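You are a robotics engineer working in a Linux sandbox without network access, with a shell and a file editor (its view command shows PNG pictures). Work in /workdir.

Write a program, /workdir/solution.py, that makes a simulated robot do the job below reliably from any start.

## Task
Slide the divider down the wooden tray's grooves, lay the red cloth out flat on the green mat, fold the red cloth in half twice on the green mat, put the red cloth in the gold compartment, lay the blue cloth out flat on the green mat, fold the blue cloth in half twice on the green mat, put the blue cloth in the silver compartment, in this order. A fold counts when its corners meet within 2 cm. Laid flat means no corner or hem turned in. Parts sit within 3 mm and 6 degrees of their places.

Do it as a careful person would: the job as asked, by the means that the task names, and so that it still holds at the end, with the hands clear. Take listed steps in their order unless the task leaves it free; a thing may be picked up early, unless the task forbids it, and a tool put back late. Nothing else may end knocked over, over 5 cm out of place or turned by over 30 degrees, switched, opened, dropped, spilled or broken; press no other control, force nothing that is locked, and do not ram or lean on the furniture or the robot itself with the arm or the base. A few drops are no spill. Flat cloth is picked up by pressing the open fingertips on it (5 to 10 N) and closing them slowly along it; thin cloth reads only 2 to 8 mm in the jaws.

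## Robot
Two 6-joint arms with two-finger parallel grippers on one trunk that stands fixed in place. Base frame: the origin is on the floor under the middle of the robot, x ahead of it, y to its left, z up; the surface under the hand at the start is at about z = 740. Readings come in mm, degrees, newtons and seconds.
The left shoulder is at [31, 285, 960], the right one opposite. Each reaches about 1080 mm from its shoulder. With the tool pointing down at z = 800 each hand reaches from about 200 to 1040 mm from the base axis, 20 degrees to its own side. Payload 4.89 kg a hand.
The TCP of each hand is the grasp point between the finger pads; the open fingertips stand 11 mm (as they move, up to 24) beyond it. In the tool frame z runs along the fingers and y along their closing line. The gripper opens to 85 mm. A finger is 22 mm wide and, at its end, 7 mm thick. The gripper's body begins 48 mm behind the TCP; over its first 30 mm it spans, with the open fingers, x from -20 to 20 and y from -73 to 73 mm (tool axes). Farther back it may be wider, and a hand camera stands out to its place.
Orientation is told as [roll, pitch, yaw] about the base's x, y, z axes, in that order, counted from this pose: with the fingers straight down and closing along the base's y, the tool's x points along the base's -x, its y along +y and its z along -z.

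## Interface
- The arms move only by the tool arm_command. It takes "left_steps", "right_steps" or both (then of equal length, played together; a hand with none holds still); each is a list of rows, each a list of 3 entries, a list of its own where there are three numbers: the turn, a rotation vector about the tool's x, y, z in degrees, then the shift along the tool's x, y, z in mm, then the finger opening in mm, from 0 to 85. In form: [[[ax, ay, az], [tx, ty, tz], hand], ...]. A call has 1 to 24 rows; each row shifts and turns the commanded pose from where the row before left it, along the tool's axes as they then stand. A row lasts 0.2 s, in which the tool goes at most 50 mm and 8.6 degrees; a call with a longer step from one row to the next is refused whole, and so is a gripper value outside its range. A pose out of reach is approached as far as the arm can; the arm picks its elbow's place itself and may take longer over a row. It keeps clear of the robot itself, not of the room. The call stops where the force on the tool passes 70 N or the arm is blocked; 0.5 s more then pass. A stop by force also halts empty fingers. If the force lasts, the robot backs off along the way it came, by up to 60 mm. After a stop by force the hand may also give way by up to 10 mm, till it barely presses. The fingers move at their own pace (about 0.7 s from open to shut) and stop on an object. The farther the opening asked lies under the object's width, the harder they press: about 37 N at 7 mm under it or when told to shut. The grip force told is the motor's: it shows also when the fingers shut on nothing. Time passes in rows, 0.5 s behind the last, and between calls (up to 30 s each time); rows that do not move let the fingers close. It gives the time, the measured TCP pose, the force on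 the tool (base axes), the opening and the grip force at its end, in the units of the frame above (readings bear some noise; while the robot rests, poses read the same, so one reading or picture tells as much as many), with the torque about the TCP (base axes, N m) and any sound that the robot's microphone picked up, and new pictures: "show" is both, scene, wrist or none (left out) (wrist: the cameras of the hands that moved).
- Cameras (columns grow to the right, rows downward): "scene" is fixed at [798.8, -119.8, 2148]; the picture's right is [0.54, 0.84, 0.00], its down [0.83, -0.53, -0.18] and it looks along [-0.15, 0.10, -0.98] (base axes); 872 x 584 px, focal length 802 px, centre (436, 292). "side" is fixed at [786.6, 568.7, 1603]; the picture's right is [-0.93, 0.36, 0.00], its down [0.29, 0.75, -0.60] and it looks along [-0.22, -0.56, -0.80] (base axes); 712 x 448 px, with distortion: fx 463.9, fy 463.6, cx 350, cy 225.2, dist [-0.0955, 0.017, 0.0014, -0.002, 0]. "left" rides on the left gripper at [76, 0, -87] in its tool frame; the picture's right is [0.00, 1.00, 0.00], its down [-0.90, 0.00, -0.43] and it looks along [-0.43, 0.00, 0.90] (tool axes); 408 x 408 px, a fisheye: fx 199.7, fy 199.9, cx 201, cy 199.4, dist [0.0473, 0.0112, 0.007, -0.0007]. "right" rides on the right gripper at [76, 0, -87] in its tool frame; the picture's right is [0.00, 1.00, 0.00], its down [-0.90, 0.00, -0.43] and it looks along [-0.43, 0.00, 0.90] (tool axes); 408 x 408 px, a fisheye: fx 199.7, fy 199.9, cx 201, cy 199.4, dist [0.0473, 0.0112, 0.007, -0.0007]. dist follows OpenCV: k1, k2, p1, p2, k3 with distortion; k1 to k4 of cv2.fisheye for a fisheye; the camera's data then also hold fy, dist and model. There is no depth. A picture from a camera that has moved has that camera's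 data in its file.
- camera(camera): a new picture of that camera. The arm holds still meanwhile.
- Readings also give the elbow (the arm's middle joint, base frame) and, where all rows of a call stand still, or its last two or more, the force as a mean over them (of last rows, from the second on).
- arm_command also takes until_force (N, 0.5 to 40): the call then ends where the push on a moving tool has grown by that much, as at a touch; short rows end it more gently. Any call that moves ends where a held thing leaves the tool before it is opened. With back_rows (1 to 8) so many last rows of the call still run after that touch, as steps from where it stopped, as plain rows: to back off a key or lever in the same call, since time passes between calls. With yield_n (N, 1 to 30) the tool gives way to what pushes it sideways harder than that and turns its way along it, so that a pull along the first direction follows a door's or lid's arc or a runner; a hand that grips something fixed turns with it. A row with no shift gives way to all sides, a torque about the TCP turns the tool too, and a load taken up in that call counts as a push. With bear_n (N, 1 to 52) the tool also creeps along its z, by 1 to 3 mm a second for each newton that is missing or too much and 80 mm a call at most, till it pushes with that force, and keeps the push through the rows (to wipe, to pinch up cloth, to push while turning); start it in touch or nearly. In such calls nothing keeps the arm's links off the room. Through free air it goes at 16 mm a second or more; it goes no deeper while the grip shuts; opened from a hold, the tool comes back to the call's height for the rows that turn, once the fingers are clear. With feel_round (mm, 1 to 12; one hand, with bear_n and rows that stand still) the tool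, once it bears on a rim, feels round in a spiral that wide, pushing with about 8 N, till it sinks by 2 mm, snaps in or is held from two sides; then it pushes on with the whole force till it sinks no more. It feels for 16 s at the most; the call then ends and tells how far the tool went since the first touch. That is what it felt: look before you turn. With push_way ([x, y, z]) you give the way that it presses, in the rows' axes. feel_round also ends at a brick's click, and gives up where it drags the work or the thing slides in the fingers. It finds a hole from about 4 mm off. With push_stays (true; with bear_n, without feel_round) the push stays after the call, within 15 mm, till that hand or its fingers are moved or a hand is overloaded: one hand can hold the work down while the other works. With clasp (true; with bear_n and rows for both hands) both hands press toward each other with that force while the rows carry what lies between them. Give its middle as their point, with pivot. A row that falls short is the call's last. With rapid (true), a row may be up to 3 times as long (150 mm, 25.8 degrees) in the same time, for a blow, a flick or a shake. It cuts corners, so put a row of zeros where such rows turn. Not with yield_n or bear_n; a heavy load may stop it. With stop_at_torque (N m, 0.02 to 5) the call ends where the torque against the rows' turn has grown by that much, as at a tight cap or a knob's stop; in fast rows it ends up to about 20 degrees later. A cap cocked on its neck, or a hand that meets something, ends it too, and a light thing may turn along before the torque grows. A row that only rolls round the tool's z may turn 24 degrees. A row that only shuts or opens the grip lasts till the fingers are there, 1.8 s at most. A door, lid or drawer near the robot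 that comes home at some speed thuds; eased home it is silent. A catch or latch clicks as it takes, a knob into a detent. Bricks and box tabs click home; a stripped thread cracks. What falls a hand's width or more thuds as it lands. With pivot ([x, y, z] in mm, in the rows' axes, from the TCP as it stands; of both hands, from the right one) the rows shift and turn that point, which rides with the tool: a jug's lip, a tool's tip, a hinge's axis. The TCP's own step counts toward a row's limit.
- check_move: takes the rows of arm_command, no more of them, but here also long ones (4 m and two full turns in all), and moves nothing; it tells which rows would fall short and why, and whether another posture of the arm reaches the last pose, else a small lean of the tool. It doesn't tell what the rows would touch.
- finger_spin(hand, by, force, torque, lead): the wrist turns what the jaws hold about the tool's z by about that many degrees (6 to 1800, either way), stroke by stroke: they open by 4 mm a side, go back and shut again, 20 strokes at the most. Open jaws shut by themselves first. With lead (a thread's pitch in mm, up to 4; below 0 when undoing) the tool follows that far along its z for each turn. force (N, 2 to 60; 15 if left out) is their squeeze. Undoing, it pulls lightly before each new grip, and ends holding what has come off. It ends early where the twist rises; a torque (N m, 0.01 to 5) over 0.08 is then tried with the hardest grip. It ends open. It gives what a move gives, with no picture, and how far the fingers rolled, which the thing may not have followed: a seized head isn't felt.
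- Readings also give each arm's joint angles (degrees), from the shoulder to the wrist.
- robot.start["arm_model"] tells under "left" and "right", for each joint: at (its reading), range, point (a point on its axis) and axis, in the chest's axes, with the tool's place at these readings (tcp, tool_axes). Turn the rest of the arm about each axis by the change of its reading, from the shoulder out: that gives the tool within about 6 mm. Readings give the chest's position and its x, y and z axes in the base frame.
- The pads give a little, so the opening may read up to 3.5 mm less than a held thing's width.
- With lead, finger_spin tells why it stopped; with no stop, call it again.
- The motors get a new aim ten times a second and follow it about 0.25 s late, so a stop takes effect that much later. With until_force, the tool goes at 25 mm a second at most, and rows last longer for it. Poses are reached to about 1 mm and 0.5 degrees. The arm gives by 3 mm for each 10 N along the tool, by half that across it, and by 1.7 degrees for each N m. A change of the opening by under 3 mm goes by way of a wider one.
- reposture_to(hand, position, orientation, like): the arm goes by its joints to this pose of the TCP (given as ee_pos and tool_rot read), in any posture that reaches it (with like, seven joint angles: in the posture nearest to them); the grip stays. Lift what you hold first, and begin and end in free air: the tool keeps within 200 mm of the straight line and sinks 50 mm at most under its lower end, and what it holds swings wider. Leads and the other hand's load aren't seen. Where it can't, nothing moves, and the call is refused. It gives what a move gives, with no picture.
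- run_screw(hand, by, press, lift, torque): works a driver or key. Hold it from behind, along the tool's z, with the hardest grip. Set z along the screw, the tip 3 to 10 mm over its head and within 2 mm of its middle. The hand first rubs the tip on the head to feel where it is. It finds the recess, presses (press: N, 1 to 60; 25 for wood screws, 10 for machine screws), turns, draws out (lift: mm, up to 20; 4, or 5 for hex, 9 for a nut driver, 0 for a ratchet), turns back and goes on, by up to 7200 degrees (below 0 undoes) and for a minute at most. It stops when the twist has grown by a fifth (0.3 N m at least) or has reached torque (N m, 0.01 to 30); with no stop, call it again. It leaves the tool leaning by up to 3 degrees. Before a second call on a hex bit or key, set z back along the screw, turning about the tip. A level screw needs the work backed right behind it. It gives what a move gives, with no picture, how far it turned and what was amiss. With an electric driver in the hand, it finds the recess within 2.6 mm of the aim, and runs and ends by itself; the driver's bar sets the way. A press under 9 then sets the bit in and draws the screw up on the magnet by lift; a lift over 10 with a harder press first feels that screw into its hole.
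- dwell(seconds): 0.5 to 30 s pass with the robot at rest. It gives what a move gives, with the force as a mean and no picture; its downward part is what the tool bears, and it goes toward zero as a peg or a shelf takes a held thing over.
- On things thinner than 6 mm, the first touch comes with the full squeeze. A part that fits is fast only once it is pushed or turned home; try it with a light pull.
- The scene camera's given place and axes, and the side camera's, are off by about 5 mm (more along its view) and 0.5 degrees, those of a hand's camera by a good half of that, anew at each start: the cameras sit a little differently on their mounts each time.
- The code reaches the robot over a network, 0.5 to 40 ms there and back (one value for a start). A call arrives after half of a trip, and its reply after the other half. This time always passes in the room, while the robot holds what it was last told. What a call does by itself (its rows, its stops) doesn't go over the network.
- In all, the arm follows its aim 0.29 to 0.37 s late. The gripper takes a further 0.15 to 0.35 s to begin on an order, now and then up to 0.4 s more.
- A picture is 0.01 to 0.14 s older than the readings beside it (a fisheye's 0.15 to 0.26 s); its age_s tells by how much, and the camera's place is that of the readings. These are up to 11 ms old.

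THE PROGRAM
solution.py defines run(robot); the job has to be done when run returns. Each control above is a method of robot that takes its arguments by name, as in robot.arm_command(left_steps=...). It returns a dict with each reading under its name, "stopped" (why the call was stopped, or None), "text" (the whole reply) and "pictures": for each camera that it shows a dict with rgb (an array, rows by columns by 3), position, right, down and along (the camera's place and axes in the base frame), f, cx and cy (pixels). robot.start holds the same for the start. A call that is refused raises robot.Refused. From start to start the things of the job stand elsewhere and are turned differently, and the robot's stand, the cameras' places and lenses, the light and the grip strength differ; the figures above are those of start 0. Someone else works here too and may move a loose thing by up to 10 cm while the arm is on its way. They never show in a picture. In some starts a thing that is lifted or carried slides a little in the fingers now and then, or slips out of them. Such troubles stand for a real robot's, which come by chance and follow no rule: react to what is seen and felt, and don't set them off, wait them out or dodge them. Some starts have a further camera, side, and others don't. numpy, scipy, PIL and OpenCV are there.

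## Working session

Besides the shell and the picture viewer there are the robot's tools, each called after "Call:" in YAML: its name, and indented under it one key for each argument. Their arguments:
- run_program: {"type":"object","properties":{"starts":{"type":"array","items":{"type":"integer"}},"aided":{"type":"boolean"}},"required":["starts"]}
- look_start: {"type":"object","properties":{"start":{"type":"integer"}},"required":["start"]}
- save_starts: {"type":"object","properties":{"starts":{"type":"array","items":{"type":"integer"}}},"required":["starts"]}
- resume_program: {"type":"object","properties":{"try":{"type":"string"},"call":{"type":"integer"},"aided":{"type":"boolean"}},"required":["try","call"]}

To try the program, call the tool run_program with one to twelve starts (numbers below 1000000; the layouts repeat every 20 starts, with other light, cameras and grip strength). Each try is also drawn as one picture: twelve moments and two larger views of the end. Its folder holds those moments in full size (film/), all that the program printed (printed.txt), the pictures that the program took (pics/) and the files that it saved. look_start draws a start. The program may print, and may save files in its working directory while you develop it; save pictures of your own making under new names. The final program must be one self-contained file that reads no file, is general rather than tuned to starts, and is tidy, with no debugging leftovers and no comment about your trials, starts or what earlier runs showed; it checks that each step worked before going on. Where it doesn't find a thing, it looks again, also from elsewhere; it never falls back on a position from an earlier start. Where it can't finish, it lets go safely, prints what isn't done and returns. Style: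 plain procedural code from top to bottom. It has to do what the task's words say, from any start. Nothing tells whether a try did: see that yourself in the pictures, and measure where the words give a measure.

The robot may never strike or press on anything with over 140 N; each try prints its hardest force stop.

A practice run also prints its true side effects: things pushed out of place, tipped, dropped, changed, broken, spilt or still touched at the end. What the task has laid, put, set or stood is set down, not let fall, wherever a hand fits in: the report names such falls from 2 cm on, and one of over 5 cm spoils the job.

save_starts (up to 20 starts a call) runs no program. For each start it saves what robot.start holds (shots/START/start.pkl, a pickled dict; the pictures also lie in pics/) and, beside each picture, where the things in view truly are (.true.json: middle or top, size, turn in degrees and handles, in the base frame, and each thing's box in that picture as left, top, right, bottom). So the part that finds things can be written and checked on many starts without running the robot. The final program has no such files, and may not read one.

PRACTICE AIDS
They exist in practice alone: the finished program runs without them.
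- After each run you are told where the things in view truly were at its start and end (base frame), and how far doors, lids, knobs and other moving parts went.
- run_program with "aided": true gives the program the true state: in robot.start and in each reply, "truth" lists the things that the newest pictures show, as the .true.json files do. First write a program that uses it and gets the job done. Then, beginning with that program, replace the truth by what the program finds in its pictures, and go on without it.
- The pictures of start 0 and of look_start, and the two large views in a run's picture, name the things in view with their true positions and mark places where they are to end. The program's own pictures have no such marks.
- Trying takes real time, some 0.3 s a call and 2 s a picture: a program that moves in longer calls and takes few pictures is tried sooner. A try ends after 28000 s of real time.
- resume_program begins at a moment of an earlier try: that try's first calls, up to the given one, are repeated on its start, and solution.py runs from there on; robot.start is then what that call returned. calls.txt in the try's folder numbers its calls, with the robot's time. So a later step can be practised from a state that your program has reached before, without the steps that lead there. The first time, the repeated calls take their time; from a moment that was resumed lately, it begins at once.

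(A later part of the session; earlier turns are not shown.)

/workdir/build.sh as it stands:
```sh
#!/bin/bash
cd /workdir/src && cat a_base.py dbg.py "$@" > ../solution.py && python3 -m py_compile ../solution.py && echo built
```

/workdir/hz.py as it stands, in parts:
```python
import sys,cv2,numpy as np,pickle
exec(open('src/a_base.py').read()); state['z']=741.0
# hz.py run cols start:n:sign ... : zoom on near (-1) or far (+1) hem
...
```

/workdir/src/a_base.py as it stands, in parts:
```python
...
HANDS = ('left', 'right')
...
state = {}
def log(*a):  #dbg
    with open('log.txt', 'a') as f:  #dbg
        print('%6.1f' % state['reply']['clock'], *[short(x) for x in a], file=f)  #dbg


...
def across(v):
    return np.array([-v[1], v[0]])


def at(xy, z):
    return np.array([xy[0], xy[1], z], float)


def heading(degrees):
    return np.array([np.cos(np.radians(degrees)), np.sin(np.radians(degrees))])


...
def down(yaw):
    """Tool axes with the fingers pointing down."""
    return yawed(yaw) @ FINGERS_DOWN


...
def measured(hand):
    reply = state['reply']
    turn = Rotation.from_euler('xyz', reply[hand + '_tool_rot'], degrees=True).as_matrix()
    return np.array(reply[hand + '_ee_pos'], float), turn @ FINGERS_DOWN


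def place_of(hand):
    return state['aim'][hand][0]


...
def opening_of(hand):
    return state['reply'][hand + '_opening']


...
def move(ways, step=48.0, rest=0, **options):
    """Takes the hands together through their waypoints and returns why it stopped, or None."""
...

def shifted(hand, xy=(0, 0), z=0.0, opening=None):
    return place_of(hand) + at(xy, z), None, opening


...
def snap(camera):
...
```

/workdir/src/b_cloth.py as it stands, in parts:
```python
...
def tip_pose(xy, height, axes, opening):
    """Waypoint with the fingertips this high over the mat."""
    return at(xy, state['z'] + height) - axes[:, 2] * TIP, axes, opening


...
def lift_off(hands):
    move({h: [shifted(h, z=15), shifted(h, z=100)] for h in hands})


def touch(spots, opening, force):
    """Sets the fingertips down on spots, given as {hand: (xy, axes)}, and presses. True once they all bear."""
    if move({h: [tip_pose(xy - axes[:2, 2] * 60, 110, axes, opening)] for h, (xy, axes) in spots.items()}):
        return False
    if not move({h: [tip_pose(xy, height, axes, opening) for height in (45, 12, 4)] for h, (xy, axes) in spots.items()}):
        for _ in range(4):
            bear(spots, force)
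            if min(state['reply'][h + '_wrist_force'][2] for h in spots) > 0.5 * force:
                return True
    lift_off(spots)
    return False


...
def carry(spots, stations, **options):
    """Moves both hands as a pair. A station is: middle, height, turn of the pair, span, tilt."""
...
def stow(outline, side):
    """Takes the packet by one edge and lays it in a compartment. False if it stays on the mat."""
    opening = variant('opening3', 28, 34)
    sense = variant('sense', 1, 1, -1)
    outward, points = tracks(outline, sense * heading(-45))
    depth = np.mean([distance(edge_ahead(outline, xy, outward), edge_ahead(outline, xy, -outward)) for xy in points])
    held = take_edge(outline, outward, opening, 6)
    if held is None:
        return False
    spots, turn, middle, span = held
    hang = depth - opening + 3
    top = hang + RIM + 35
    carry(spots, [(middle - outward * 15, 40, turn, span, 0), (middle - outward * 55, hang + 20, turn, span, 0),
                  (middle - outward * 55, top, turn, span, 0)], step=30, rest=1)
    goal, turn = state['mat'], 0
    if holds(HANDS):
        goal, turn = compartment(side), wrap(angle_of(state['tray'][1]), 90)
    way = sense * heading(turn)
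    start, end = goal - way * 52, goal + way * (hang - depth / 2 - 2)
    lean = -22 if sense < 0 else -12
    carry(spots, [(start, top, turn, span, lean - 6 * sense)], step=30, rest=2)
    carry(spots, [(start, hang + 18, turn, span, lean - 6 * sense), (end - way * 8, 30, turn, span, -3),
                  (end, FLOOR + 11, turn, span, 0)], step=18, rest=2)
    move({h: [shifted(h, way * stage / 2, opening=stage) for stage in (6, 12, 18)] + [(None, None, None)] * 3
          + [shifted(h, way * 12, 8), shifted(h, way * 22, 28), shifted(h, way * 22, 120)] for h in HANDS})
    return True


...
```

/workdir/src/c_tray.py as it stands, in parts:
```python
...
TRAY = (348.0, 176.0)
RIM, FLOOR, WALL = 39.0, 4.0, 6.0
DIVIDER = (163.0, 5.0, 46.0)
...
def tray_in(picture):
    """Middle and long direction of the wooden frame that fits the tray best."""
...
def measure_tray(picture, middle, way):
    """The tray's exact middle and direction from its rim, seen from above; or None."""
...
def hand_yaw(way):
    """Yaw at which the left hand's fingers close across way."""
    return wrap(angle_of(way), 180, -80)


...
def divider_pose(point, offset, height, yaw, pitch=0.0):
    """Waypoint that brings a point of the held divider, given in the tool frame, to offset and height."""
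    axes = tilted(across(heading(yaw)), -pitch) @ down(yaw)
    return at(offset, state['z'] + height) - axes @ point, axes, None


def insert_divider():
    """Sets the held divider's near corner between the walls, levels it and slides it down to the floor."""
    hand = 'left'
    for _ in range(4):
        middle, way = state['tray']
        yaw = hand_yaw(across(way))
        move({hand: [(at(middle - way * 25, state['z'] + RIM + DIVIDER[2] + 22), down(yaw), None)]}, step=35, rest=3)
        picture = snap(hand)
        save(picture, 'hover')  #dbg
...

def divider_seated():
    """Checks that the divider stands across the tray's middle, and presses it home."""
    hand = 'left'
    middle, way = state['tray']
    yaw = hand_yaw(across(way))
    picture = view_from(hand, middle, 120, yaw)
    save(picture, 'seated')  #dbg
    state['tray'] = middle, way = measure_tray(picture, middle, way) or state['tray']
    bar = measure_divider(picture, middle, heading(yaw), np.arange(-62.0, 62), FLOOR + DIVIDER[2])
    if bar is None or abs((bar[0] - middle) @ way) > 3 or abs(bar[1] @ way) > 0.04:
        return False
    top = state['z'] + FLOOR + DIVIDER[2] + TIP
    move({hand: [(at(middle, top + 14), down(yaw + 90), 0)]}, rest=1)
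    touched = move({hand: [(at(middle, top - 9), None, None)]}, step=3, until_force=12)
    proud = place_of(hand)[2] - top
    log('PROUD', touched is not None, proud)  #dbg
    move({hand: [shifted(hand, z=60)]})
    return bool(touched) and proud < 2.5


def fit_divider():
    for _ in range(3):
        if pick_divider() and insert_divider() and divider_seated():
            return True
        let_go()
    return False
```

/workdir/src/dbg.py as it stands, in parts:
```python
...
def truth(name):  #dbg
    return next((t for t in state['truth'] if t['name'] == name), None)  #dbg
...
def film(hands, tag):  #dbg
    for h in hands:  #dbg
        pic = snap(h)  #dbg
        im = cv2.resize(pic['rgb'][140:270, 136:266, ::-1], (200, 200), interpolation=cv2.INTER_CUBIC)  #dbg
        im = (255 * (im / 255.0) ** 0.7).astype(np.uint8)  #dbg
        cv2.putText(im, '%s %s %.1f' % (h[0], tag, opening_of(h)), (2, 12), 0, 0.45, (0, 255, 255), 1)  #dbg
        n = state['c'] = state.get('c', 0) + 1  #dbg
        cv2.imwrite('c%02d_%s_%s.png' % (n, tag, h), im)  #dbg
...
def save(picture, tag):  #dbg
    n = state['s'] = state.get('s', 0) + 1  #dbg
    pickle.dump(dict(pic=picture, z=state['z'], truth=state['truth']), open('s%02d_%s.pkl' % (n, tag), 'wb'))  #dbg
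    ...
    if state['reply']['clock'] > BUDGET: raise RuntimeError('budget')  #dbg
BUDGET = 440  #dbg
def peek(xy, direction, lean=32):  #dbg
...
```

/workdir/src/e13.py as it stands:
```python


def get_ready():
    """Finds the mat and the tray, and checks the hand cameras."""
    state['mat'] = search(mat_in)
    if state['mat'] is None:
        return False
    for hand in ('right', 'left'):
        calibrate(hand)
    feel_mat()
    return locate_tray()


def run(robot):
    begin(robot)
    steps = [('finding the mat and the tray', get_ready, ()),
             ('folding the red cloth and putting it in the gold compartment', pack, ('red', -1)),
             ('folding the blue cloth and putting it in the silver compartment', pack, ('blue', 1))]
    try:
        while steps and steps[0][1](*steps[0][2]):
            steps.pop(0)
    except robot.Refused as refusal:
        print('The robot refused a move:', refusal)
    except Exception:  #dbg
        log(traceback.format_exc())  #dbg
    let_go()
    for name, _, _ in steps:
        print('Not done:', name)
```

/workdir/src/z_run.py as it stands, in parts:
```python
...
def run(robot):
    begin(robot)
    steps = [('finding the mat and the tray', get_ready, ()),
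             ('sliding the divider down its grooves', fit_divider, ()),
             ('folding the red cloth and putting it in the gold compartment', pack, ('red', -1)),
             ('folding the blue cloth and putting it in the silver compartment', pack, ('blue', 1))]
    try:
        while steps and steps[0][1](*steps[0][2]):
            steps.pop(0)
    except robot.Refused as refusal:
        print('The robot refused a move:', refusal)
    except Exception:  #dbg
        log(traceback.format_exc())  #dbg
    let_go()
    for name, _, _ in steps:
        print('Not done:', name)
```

```bash
cd /workdir && cp src/b_cloth.py src/b_cloth_015pre.py && python3 - <<'EOF'
import re
def sub(path, old, new):
    s = open(path).read()
    assert s.count(old) == 1, (path, old[:60], s.count(old))
    open(path, 'w').write(s.replace(old, new))

sub('src/a_base.py', '''def shifted(hand,''', '''def settle(ways, **options):
    """A move through free air, after which the poses are counted from the measured ones."""
    stopped = move(ways, rest=1, **options)
    state['aim'].update({h: measured(h) for h in ways})
    return stopped


def shifted(hand,''')

sub('src/b_cloth.py', '''    if move({h: [tip_pose(xy - axes[:2, 2] * 60, 110, axes, opening)] for h, (xy, axes) in spots.items()}):
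        return False
    if not move({h: [tip_pose(xy, height, axes, opening) for height in (45, 12, 4)] for h, (xy, axes) in spots.items()}):
''', '''    if settle({h: [tip_pose(xy - axes[:2, 2] * 60, 110, axes, opening), tip_pose(xy, 45, axes, opening)]
               for h, (xy, axes) in spots.items()}):
        lift_off(spots)
        return False
    if not move({h: [tip_pose(xy, height, axes, opening) for height in (12, 4)] for h, (xy, axes) in spots.items()}):
''')

sub('src/b_cloth.py', '''    start, end = goal - way * 52, goal + way * (hang - depth / 2 - 2)
    lean = -22 if sense < 0 else -12
    carry(spots, [(start, top, turn, span, lean - 6 * sense)], step=30, rest=2)
    carry(spots, [(start, hang + 18, turn, span, lean - 6 * sense), (end - way * 8, 30, turn, span, -3),
''', '''    start, end = goal - way * 42, goal + way * (hang - depth / 2 - 2)
    lean = -16 if sense < 0 else -6
    carry(spots, [(start, top, turn, span, lean)], step=30, rest=2)
    state['aim'] = {h: measured(h) for h in HANDS}
    film(HANDS, 'over')  #dbg
    carry(spots, [(start, hang + 18, turn, span, lean), (end - way * 8, 30, turn, span, -3),
''')

s = open('src/c_tray.py').read()
a = s.index('def insert_divider():'); b = s.index('def divider_seated():')
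s = s[:a] + '''def enter_grooves(middle, way):
    """Feels for the far groove with one corner of the divider, levels it and slides it down."""
    hand, yaw = 'left', hand_yaw(across(way))
    along = heading(yaw)
    corner = np.array([DIVIDER[0] / 2, 0, DIVIDER[2] - 7])
    for aside in (0, 2.5, -2.5, 5, -5):
        wall = middle + way * aside - along * (TRAY[1] / 2 - WALL)
        for _ in range(2):
            settle({hand: [divider_pose(corner, wall + along * 4, RIM + 12, yaw, 5)]}, step=20)
        free = state['reply'][hand + '_wrist_force'][2]
        stopped = move({hand: [divider_pose(corner, wall + along * 4, RIM, yaw, 5)]}, step=3, rest=2, until_force=2.5)
        log('ENTER', aside, stopped is not None, state['reply'][hand + '_wrist_force'][2] - free)  #dbg
        if not stopped and state['reply'][hand + '_wrist_force'][2] < free + 2:
            break
    else:
        return
    move({hand: [divider_pose(corner, wall - along * 1.0, RIM, yaw, 5)]}, step=2, rest=1)
    level = [divider_pose(corner, wall - along * 1.5, RIM, yaw, pitch) for pitch in (4, 3, 2, 1, 0)]
    if not move({hand: level}, rest=1, until_force=6):
        move({hand: [divider_pose(corner, wall - along * 1.0, FLOOR + 1, yaw)]}, step=4, until_force=12)


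def regrip_divider():
    """Stands the held divider on the mat and grips it afresh, so that it hangs level again."""
    hand, z = 'left', state['z'] + DIVIDER[2]
    axes = down(hand_yaw(across(state['tray'][1])))
    move({hand: [(at(state['mat'], z + RIM + 22), axes, None), (at(state['mat'], z + 25), None, None)]}, step=35)
    move({hand: [(at(state['mat'], z - 8), None, None)]}, step=4, until_force=10)
    move({hand: [(None, None, 9)]}, rest=1)
    settle({hand: [(at(state['mat'], z), axes, None)]})
    move({hand: [(at(state['mat'], z), axes, None), (None, None, 0)]}, rest=2)
    move({hand: [shifted(hand, z=RIM + 22)]}, step=20)


def insert_divider():
    """Carries the held divider over the tray and slides it down the grooves to the floor."""
    hand, clear = 'left', state['z'] + RIM + DIVIDER[2] + 22
    for _ in range(4):
        middle, way = state['tray']
        move({hand: [(at(middle - way * 25, clear), down(hand_yaw(across(way))), None)]}, step=35, rest=3)
        picture = snap(hand)
        save(picture, 'hover')  #dbg
        tray = measure_tray(picture, middle, way)
        log('HELD', opening_of(hand), *[(t['centre'], t['yaw'], t['tilt']) for t in [truth('dark divider'), truth('wooden cloth tray')] if t])  #dbg
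        if opening_of(hand) < 1:
            return False
        if tray is None:
            rough = tray_in(picture)
            if rough is not None:
                state['tray'] = (rough[0], rough[1] * np.sign(rough[1] @ way))
            continue
        state['tray'] = tray
        enter_grooves(*tray)
        depth = place_of(hand)[2] - DIVIDER[2] - state['z'] - FLOOR
        log('DEPTH', depth)  #dbg
        if depth < 8:
            move({hand: [(None, None, 30)]}, rest=1)
            move({hand: [shifted(hand, z=60)]}, step=20)
            return True
        move({hand: [(at(place_of(hand), clear), None, None)]}, step=15)
        regrip_divider()
    return False


''' + s[b:]
open('src/c_tray.py', 'w').write(s)

s = open('src/z_run.py').read()
s = s.replace("('sliding the divider down its grooves', fit_divider, ()),", "('sliding the divider down its grooves', lambda: fit_divider() or True, ()),")
open('src/e15.py', 'w').write(s)
sub('src/dbg.py', 'BUDGET = 440', 'BUDGET = 480')
EOF
./build.sh c_tray.py b_cloth.py e13.py && cat mock.py | head -80; R=runs/012_start10; python3 mock.py 0 $R/v01.pkl $R/v02.pkl $R/v03.pkl $R/v04.pkl runs/012_start18/v19.pkl runs/012_start9/v05.pkl $R/v17.pkl $R/v18.pkl $R/v19.pkl $R/v19.pkl $R/v20.pkl | head -20
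```

```text
built
"""Kinematic stand-in: catches coding errors only. usage: mock.py start pkl..."""
import sys,os,pickle,json,glob,numpy as np,inspect,importlib.util,shutil
from scipy.spatial.transform import Rotation as Rot
F=np.diag([-1.,1,-1])
class Refused(Exception): pass
class Robot:
    Refused=Refused
    def __init__(s,k,files):
        s.start=pickle.load(open(f'/workdir/shots/{k}/start.pkl','rb')); s.files=files; s.t=0
        j=json.load(open(glob.glob(f'/workdir/shots/{k}/pics/*scene.true.json')[0]))
        s.start['truth']=j if isinstance(j,list) else j.get('things',j)
        s.p={h:np.array(s.start[h+'_ee_pos']) for h in('left','right')}; s.R={h:F.copy() for h in s.p}; s.g={h:85. for h in s.p}; s.last=s.start['pictures']['left']
    def reply(s):
        r=dict(clock=s.t,stopped=None,text='',pictures={})
        for h in s.p:
            r.update({h+'_ee_pos':s.p[h].tolist(),h+'_tool_rot':Rot.from_matrix(s.R[h]@F).as_euler('xyz',degrees=True).tolist(),h+'_opening':max(s.g[h],1.8),h+'_gripper_force':40.,h+'_wrist_force':[0,0,7],h+'_moment':[0,0,0]})
        return r
    def arm_command(s,left_steps=None,right_steps=None,**kw):
        assert not(left_steps and right_steps) or len(left_steps)==len(right_steps)
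        for h,rows in(('left',left_steps),('right',right_steps)):
            assert rows is None or 0<len(rows)<=24
            for w,t,g in rows or []:
                k=3 if kw.get('rapid') else 1
                assert np.linalg.norm(w)<=8.6*k and np.linalg.norm(t)<=50*k and 0<=g<=85,(w,t,g)
                json.dumps([w,t,g,kw])
                s.p[h]=s.p[h]+s.R[h]@t; s.R[h]=s.R[h]@Rot.from_rotvec(np.radians(w)).as_matrix(); s.g[h]=g
                if s.p[h][2]<755 and 'until_force' not in kw: print('LOW',h,s.p[h])
        s.t+=.2*len(left_steps or right_steps)+.5
        names=[f.function for f in inspect.stack()[:4]]
        r=s.reply()
        if 'feel_mat' in names and 'until_force' in kw: s.p['left'][2]=763.5; r=s.reply(); r['stopped']='force'
        if kw.get('until_force')==12: s.p['left'][2]+=6; r=s.reply(); r['stopped']='force'
        return r
    def check_move(s,**kw): return dict(text='all rows can be reached',stopped=None)
    def dwell(s,seconds): return s.reply()
    def camera(s,camera):
        names=[f.function for f in inspect.stack()[:6]]
        if camera in('scene','side'): return dict(pictures={camera:s.start['pictures'][camera]},text='',stopped=None)
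        if any(n.startswith('look_at_cloth') for n in names) and s.files: s.last=pickle.load(open(s.files.pop(0),'rb'))['pic']
        else:
            for n,f in (('search','s01_search_mat_in'),('locate_tray','s03_tray'),('pick_divider','s07_divider'),('insert_divider','s08_hover'),('divider_seated','s09_final')):
                if n in names: s.last=pickle.load(open(f'/workdir/runs/011_start0/{f}.pkl','rb'))['pic']; break
        return dict(pictures={camera:dict(s.last)},text='',stopped=None)
files=[os.path.abspath(f) for f in sys.argv[2:]]
shutil.rmtree('/tmp/mock',ignore_errors=True); os.makedirs('/tmp/mock'); os.chdir('/tmp/mock')
spec=importlib.util.spec_from_file_location('sol','/workdir/solution.py'); m=importlib.util.module_from_spec(spec); spec.loader.exec_module(m)
pk=m.pack; m.pack=lambda c,sd: pk(os.environ.get('COLOUR',c),sd)
m.run(Robot(int(sys.argv[1]),files))
if os.path.exists('log.txt'): print(''.join(l[:170].rstrip()+'\n' for l in open('log.txt') if ' move ' not in l))
Not done: folding the blue cloth and putting it in the silver compartment
   2.1 SEARCH mat_in left 0 [614.5, 13.0]
   5.0 MOUNT right [1.7, -0.7, -4.3]
   7.9 MOUNT left [1.7, -0.7, -4.3]
  13.1 MAT Z 740.6
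  16.1 TRAY SCORE 0.9990000128746033
  16.1 SEARCH tray_in left 0 [[612.0, 334.0], [1.0, 0.0]]
  19.2 TRAY [612.8, 331.5] 0.113 [353.7, 178.8]
  19.2 LABELS [5.3, 4.1]
  22.1 LOOK 1 it0 top 800.0
  25.0 SEARCH cloth_in left 0 [549.1, -295.0]
  27.9 LOOK 2 pile area 13024.1 box [141.7, 139.5] mid [541.5, -292.9] top 800.0
  27.9 FLAW 99 0.202
  27.9 HEM None
  34.4 PINCH [1.8] [40]
  48.5 LOOK 3 it1 area 40558.2 box [240.4, 235.7] mid [631.9, 9.6] top 800.0
  48.5 FLAW 99 0.629
  48.5 HEM [[503.1, -1.0], [716.8, -135.4], [0.532, 0.847]]
  56.5 PINCH [1.8, 1.8] [40, 40]
  64.4 VARIANT pull 12
```

```bash
cd /workdir && R=runs/012_start10; python3 mock.py 0 $R/v01.pkl $R/v02.pkl $R/v17.pkl $R/v18.pkl $R/v19.pkl $R/v19.pkl $R/v20.pkl | sed -n 10,50p | cut -c1-150; ./build.sh c_tray.py b_cloth.py e15.py;  python3 mock.py 0 $R/v17.pkl | sed -n 9,30p | cut -c1-150
```

```text
  22.1 LOOK 1 it0 top 800.0
  25.0 SEARCH cloth_in left 0 [549.1, -295.0]
  27.9 LOOK 2 pile area 13024.1 box [141.7, 139.5] mid [541.5, -292.9] top 800.0
  27.9 FLAW 99 0.202
  27.9 HEM None
  34.4 PINCH [1.8] [40]
  48.5 LOOK 3 it1 area 65385.7 box [263.1, 257.2] mid [587.1, 26.2] top 800.0
  48.5 UNEVEN blunt [3.2, 3.2, 3.1, 5.7] stray [1.8, 2.2, 2.9, 1.6] short [-1.2, -5.4, -2.6, -10.5, -5.8, -5.3] askew 2.3
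  48.5 FLAW 8.0 1.0
  48.5 VARIANT opening1 44
  55.5 PINCH [1.8, 1.8] [40, 40]
  67.3 LOOK 4 once area 33400.1 box [264.9, 133.7] mid [611.8, 20.4] top 800.0
  67.3 MEASURES 128.6 260.1 stray [2.8, 2.6, 2.0, 2.5] blunt [4.6, 3.1, 5.6, 1.1] askew 4.7 sides [260.1, 133.0, 260.2, 124.3]
  67.3 VARIANT opening2 32
  67.3 VARIANT over 6
  74.1 PINCH [1.8, 1.8] [40, 40]
  74.1 FLIP [535.9, 89.7] [689.4, -52.6] [[739.4, -33.2], [673.0, -103.3]]
  83.0 LOOK 5 after area 17891.4 box [139.9, 137.3] mid [614.8, 9.3] top 800.0
  83.0 MEASURES 132.8 135.7 stray [0.8, 3.3, 8.3, 4.9] blunt [6.6, 2.2, 4.7, 10.3] askew 0.541 sides [130.5, 137.2, 141.1, 128.6]
  84.3 LOOK 6 again area 17066.3 box [136.7, 134.3] mid [614.1, 9.7] top 800.0
  84.3 MEASURES 129.6 132.7 stray [0.8, 3.2, 8.2, 4.3] blunt [6.4, 2.1, 4.4, 10.2] askew 0.945 sides [127.6, 134.0, 138.0, 125.4]
  84.3 MEASURES 129.6 132.7 stray [0.8, 3.2, 8.2, 4.3] blunt [6.4, 2.1, 4.4, 10.2] askew 0.945 sides [127.6, 134.0, 138.0, 125.4]
  89.3 VARIANT opening3 34
  89.3 VARIANT sense 1
  95.7 PINCH [1.8, 1.8] [40, 40]
 111.4 LOOK 7 stowed area 15660.1 box [140.2, 126.6] mid [531.6, 334.6] top 800.0
 116.8 MEASURES 120.1 131.5 stray [4.2, 5.3, 5.5, 6.4] blunt [5.9, 0.9, 4.9, 7.5] askew 4.8 sides [129.8, 121.3, 133.2, 118.9]
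 120.5 LOOK 8 it0 top 794.0
 123.4 SEARCH cloth_in left 0 [719.0, -299.4]
 126.3 LOOK 9 pile area 15170.3 box [140.2, 139.1] mid [722.1, -312.1] top 794.0
 126.3 FLAW 99 0.235
 126.3 HEM None
 132.4 PINCH [1.8] [40]
 147.3 LOOK 10 it1 top 794.0
 150.2 SEARCH cloth_in left 0 [719.0, -299.4]
 153.1 LOOK 11 pile area 15170.3 box [140.2, 139.1] mid [722.1, -312.1] top 794.0
 153.1 FLAW 99 0.235
 153.1 HEM None
 159.6 PINCH [1.8] [40]
 174.1 LOOK 12 it2 top 794.0
 177.0 SEARCH cloth_in left 0 [719.0, -299.4]
built
  19.2 TRAY [612.8, 331.5] 0.113 [353.7, 178.8]
  19.2 LABELS [5.3, 4.1]
  22.3 SEARCH divider_in left 0 [[839.6, 49.4], [-0.563, -0.826]]
  26.2 DIVIDER None None [[853.0, 51.0, 767.0], -119.0]
  27.3 BAR width 4.9 end [892.3, 124.1]
  27.3 DIVIDER [853.2, 52.6] -118.7 [[853.0, 51.0, 767.0], -119.0]
  36.7 TRAY [613.8, 330.2] -0.013 [354.7, 179.4]
  36.7 HELD 1.8 [[853.0, 51.0, 767.0], -119.0, 0] [[614.0, 330.0, 760.0], -90.0, 0]
  40.4 ENTER 0 False 0
  45.7 DEPTH 0.0
  48.8 BAR width 5.2 end [612.8, 420.4]
  53.8 PROUD True -3.0
  57.6 LOOK 1 it0 area 65385.7 box [263.1, 257.2] mid [587.1, 26.2] top 800.0
  57.6 UNEVEN blunt [3.2, 3.2, 3.1, 5.7] stray [1.8, 2.2, 2.9, 1.6] short [-1.2, -5.4, -2.6, -10.5, -5.8, -5.3] askew 2.3
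  57.6 FLAW 8.0 1.0
  57.6 VARIANT opening1 44
  64.6 PINCH [1.8, 1.8] [40, 40]
  76.4 LOOK 2 once area 64925.0 box [262.1, 256.1] mid [587.4, 26.4] top 800.0
  76.4 MEASURES 253.5 256.5 stray [2.0, 2.4, 3.0, 1.8] blunt [3.2, 2.9, 2.7, 5.7] askew 2.4 sides [261.2, 254.0, 251.8, 253.0]
  76.4 MEASURES 253.5 256.5 stray [2.0, 2.4, 3.0, 1.8] blunt [3.2, 2.9, 2.7, 5.7] askew 2.4 sides [261.2, 254.0, 251.8, 253.0]
  77.5 LOOK 3 it0 area 65385.7 box [263.1, 257.2] mid [587.1, 26.2] top 800.0
  77.5 UNEVEN blunt [3.2, 3.2, 3.1, 5.7] stray [1.8, 2.2, 2.9, 1.6] short [-1.2, -5.4, -2.6, -10.5, -5.8, -5.3] askew 2.3
```

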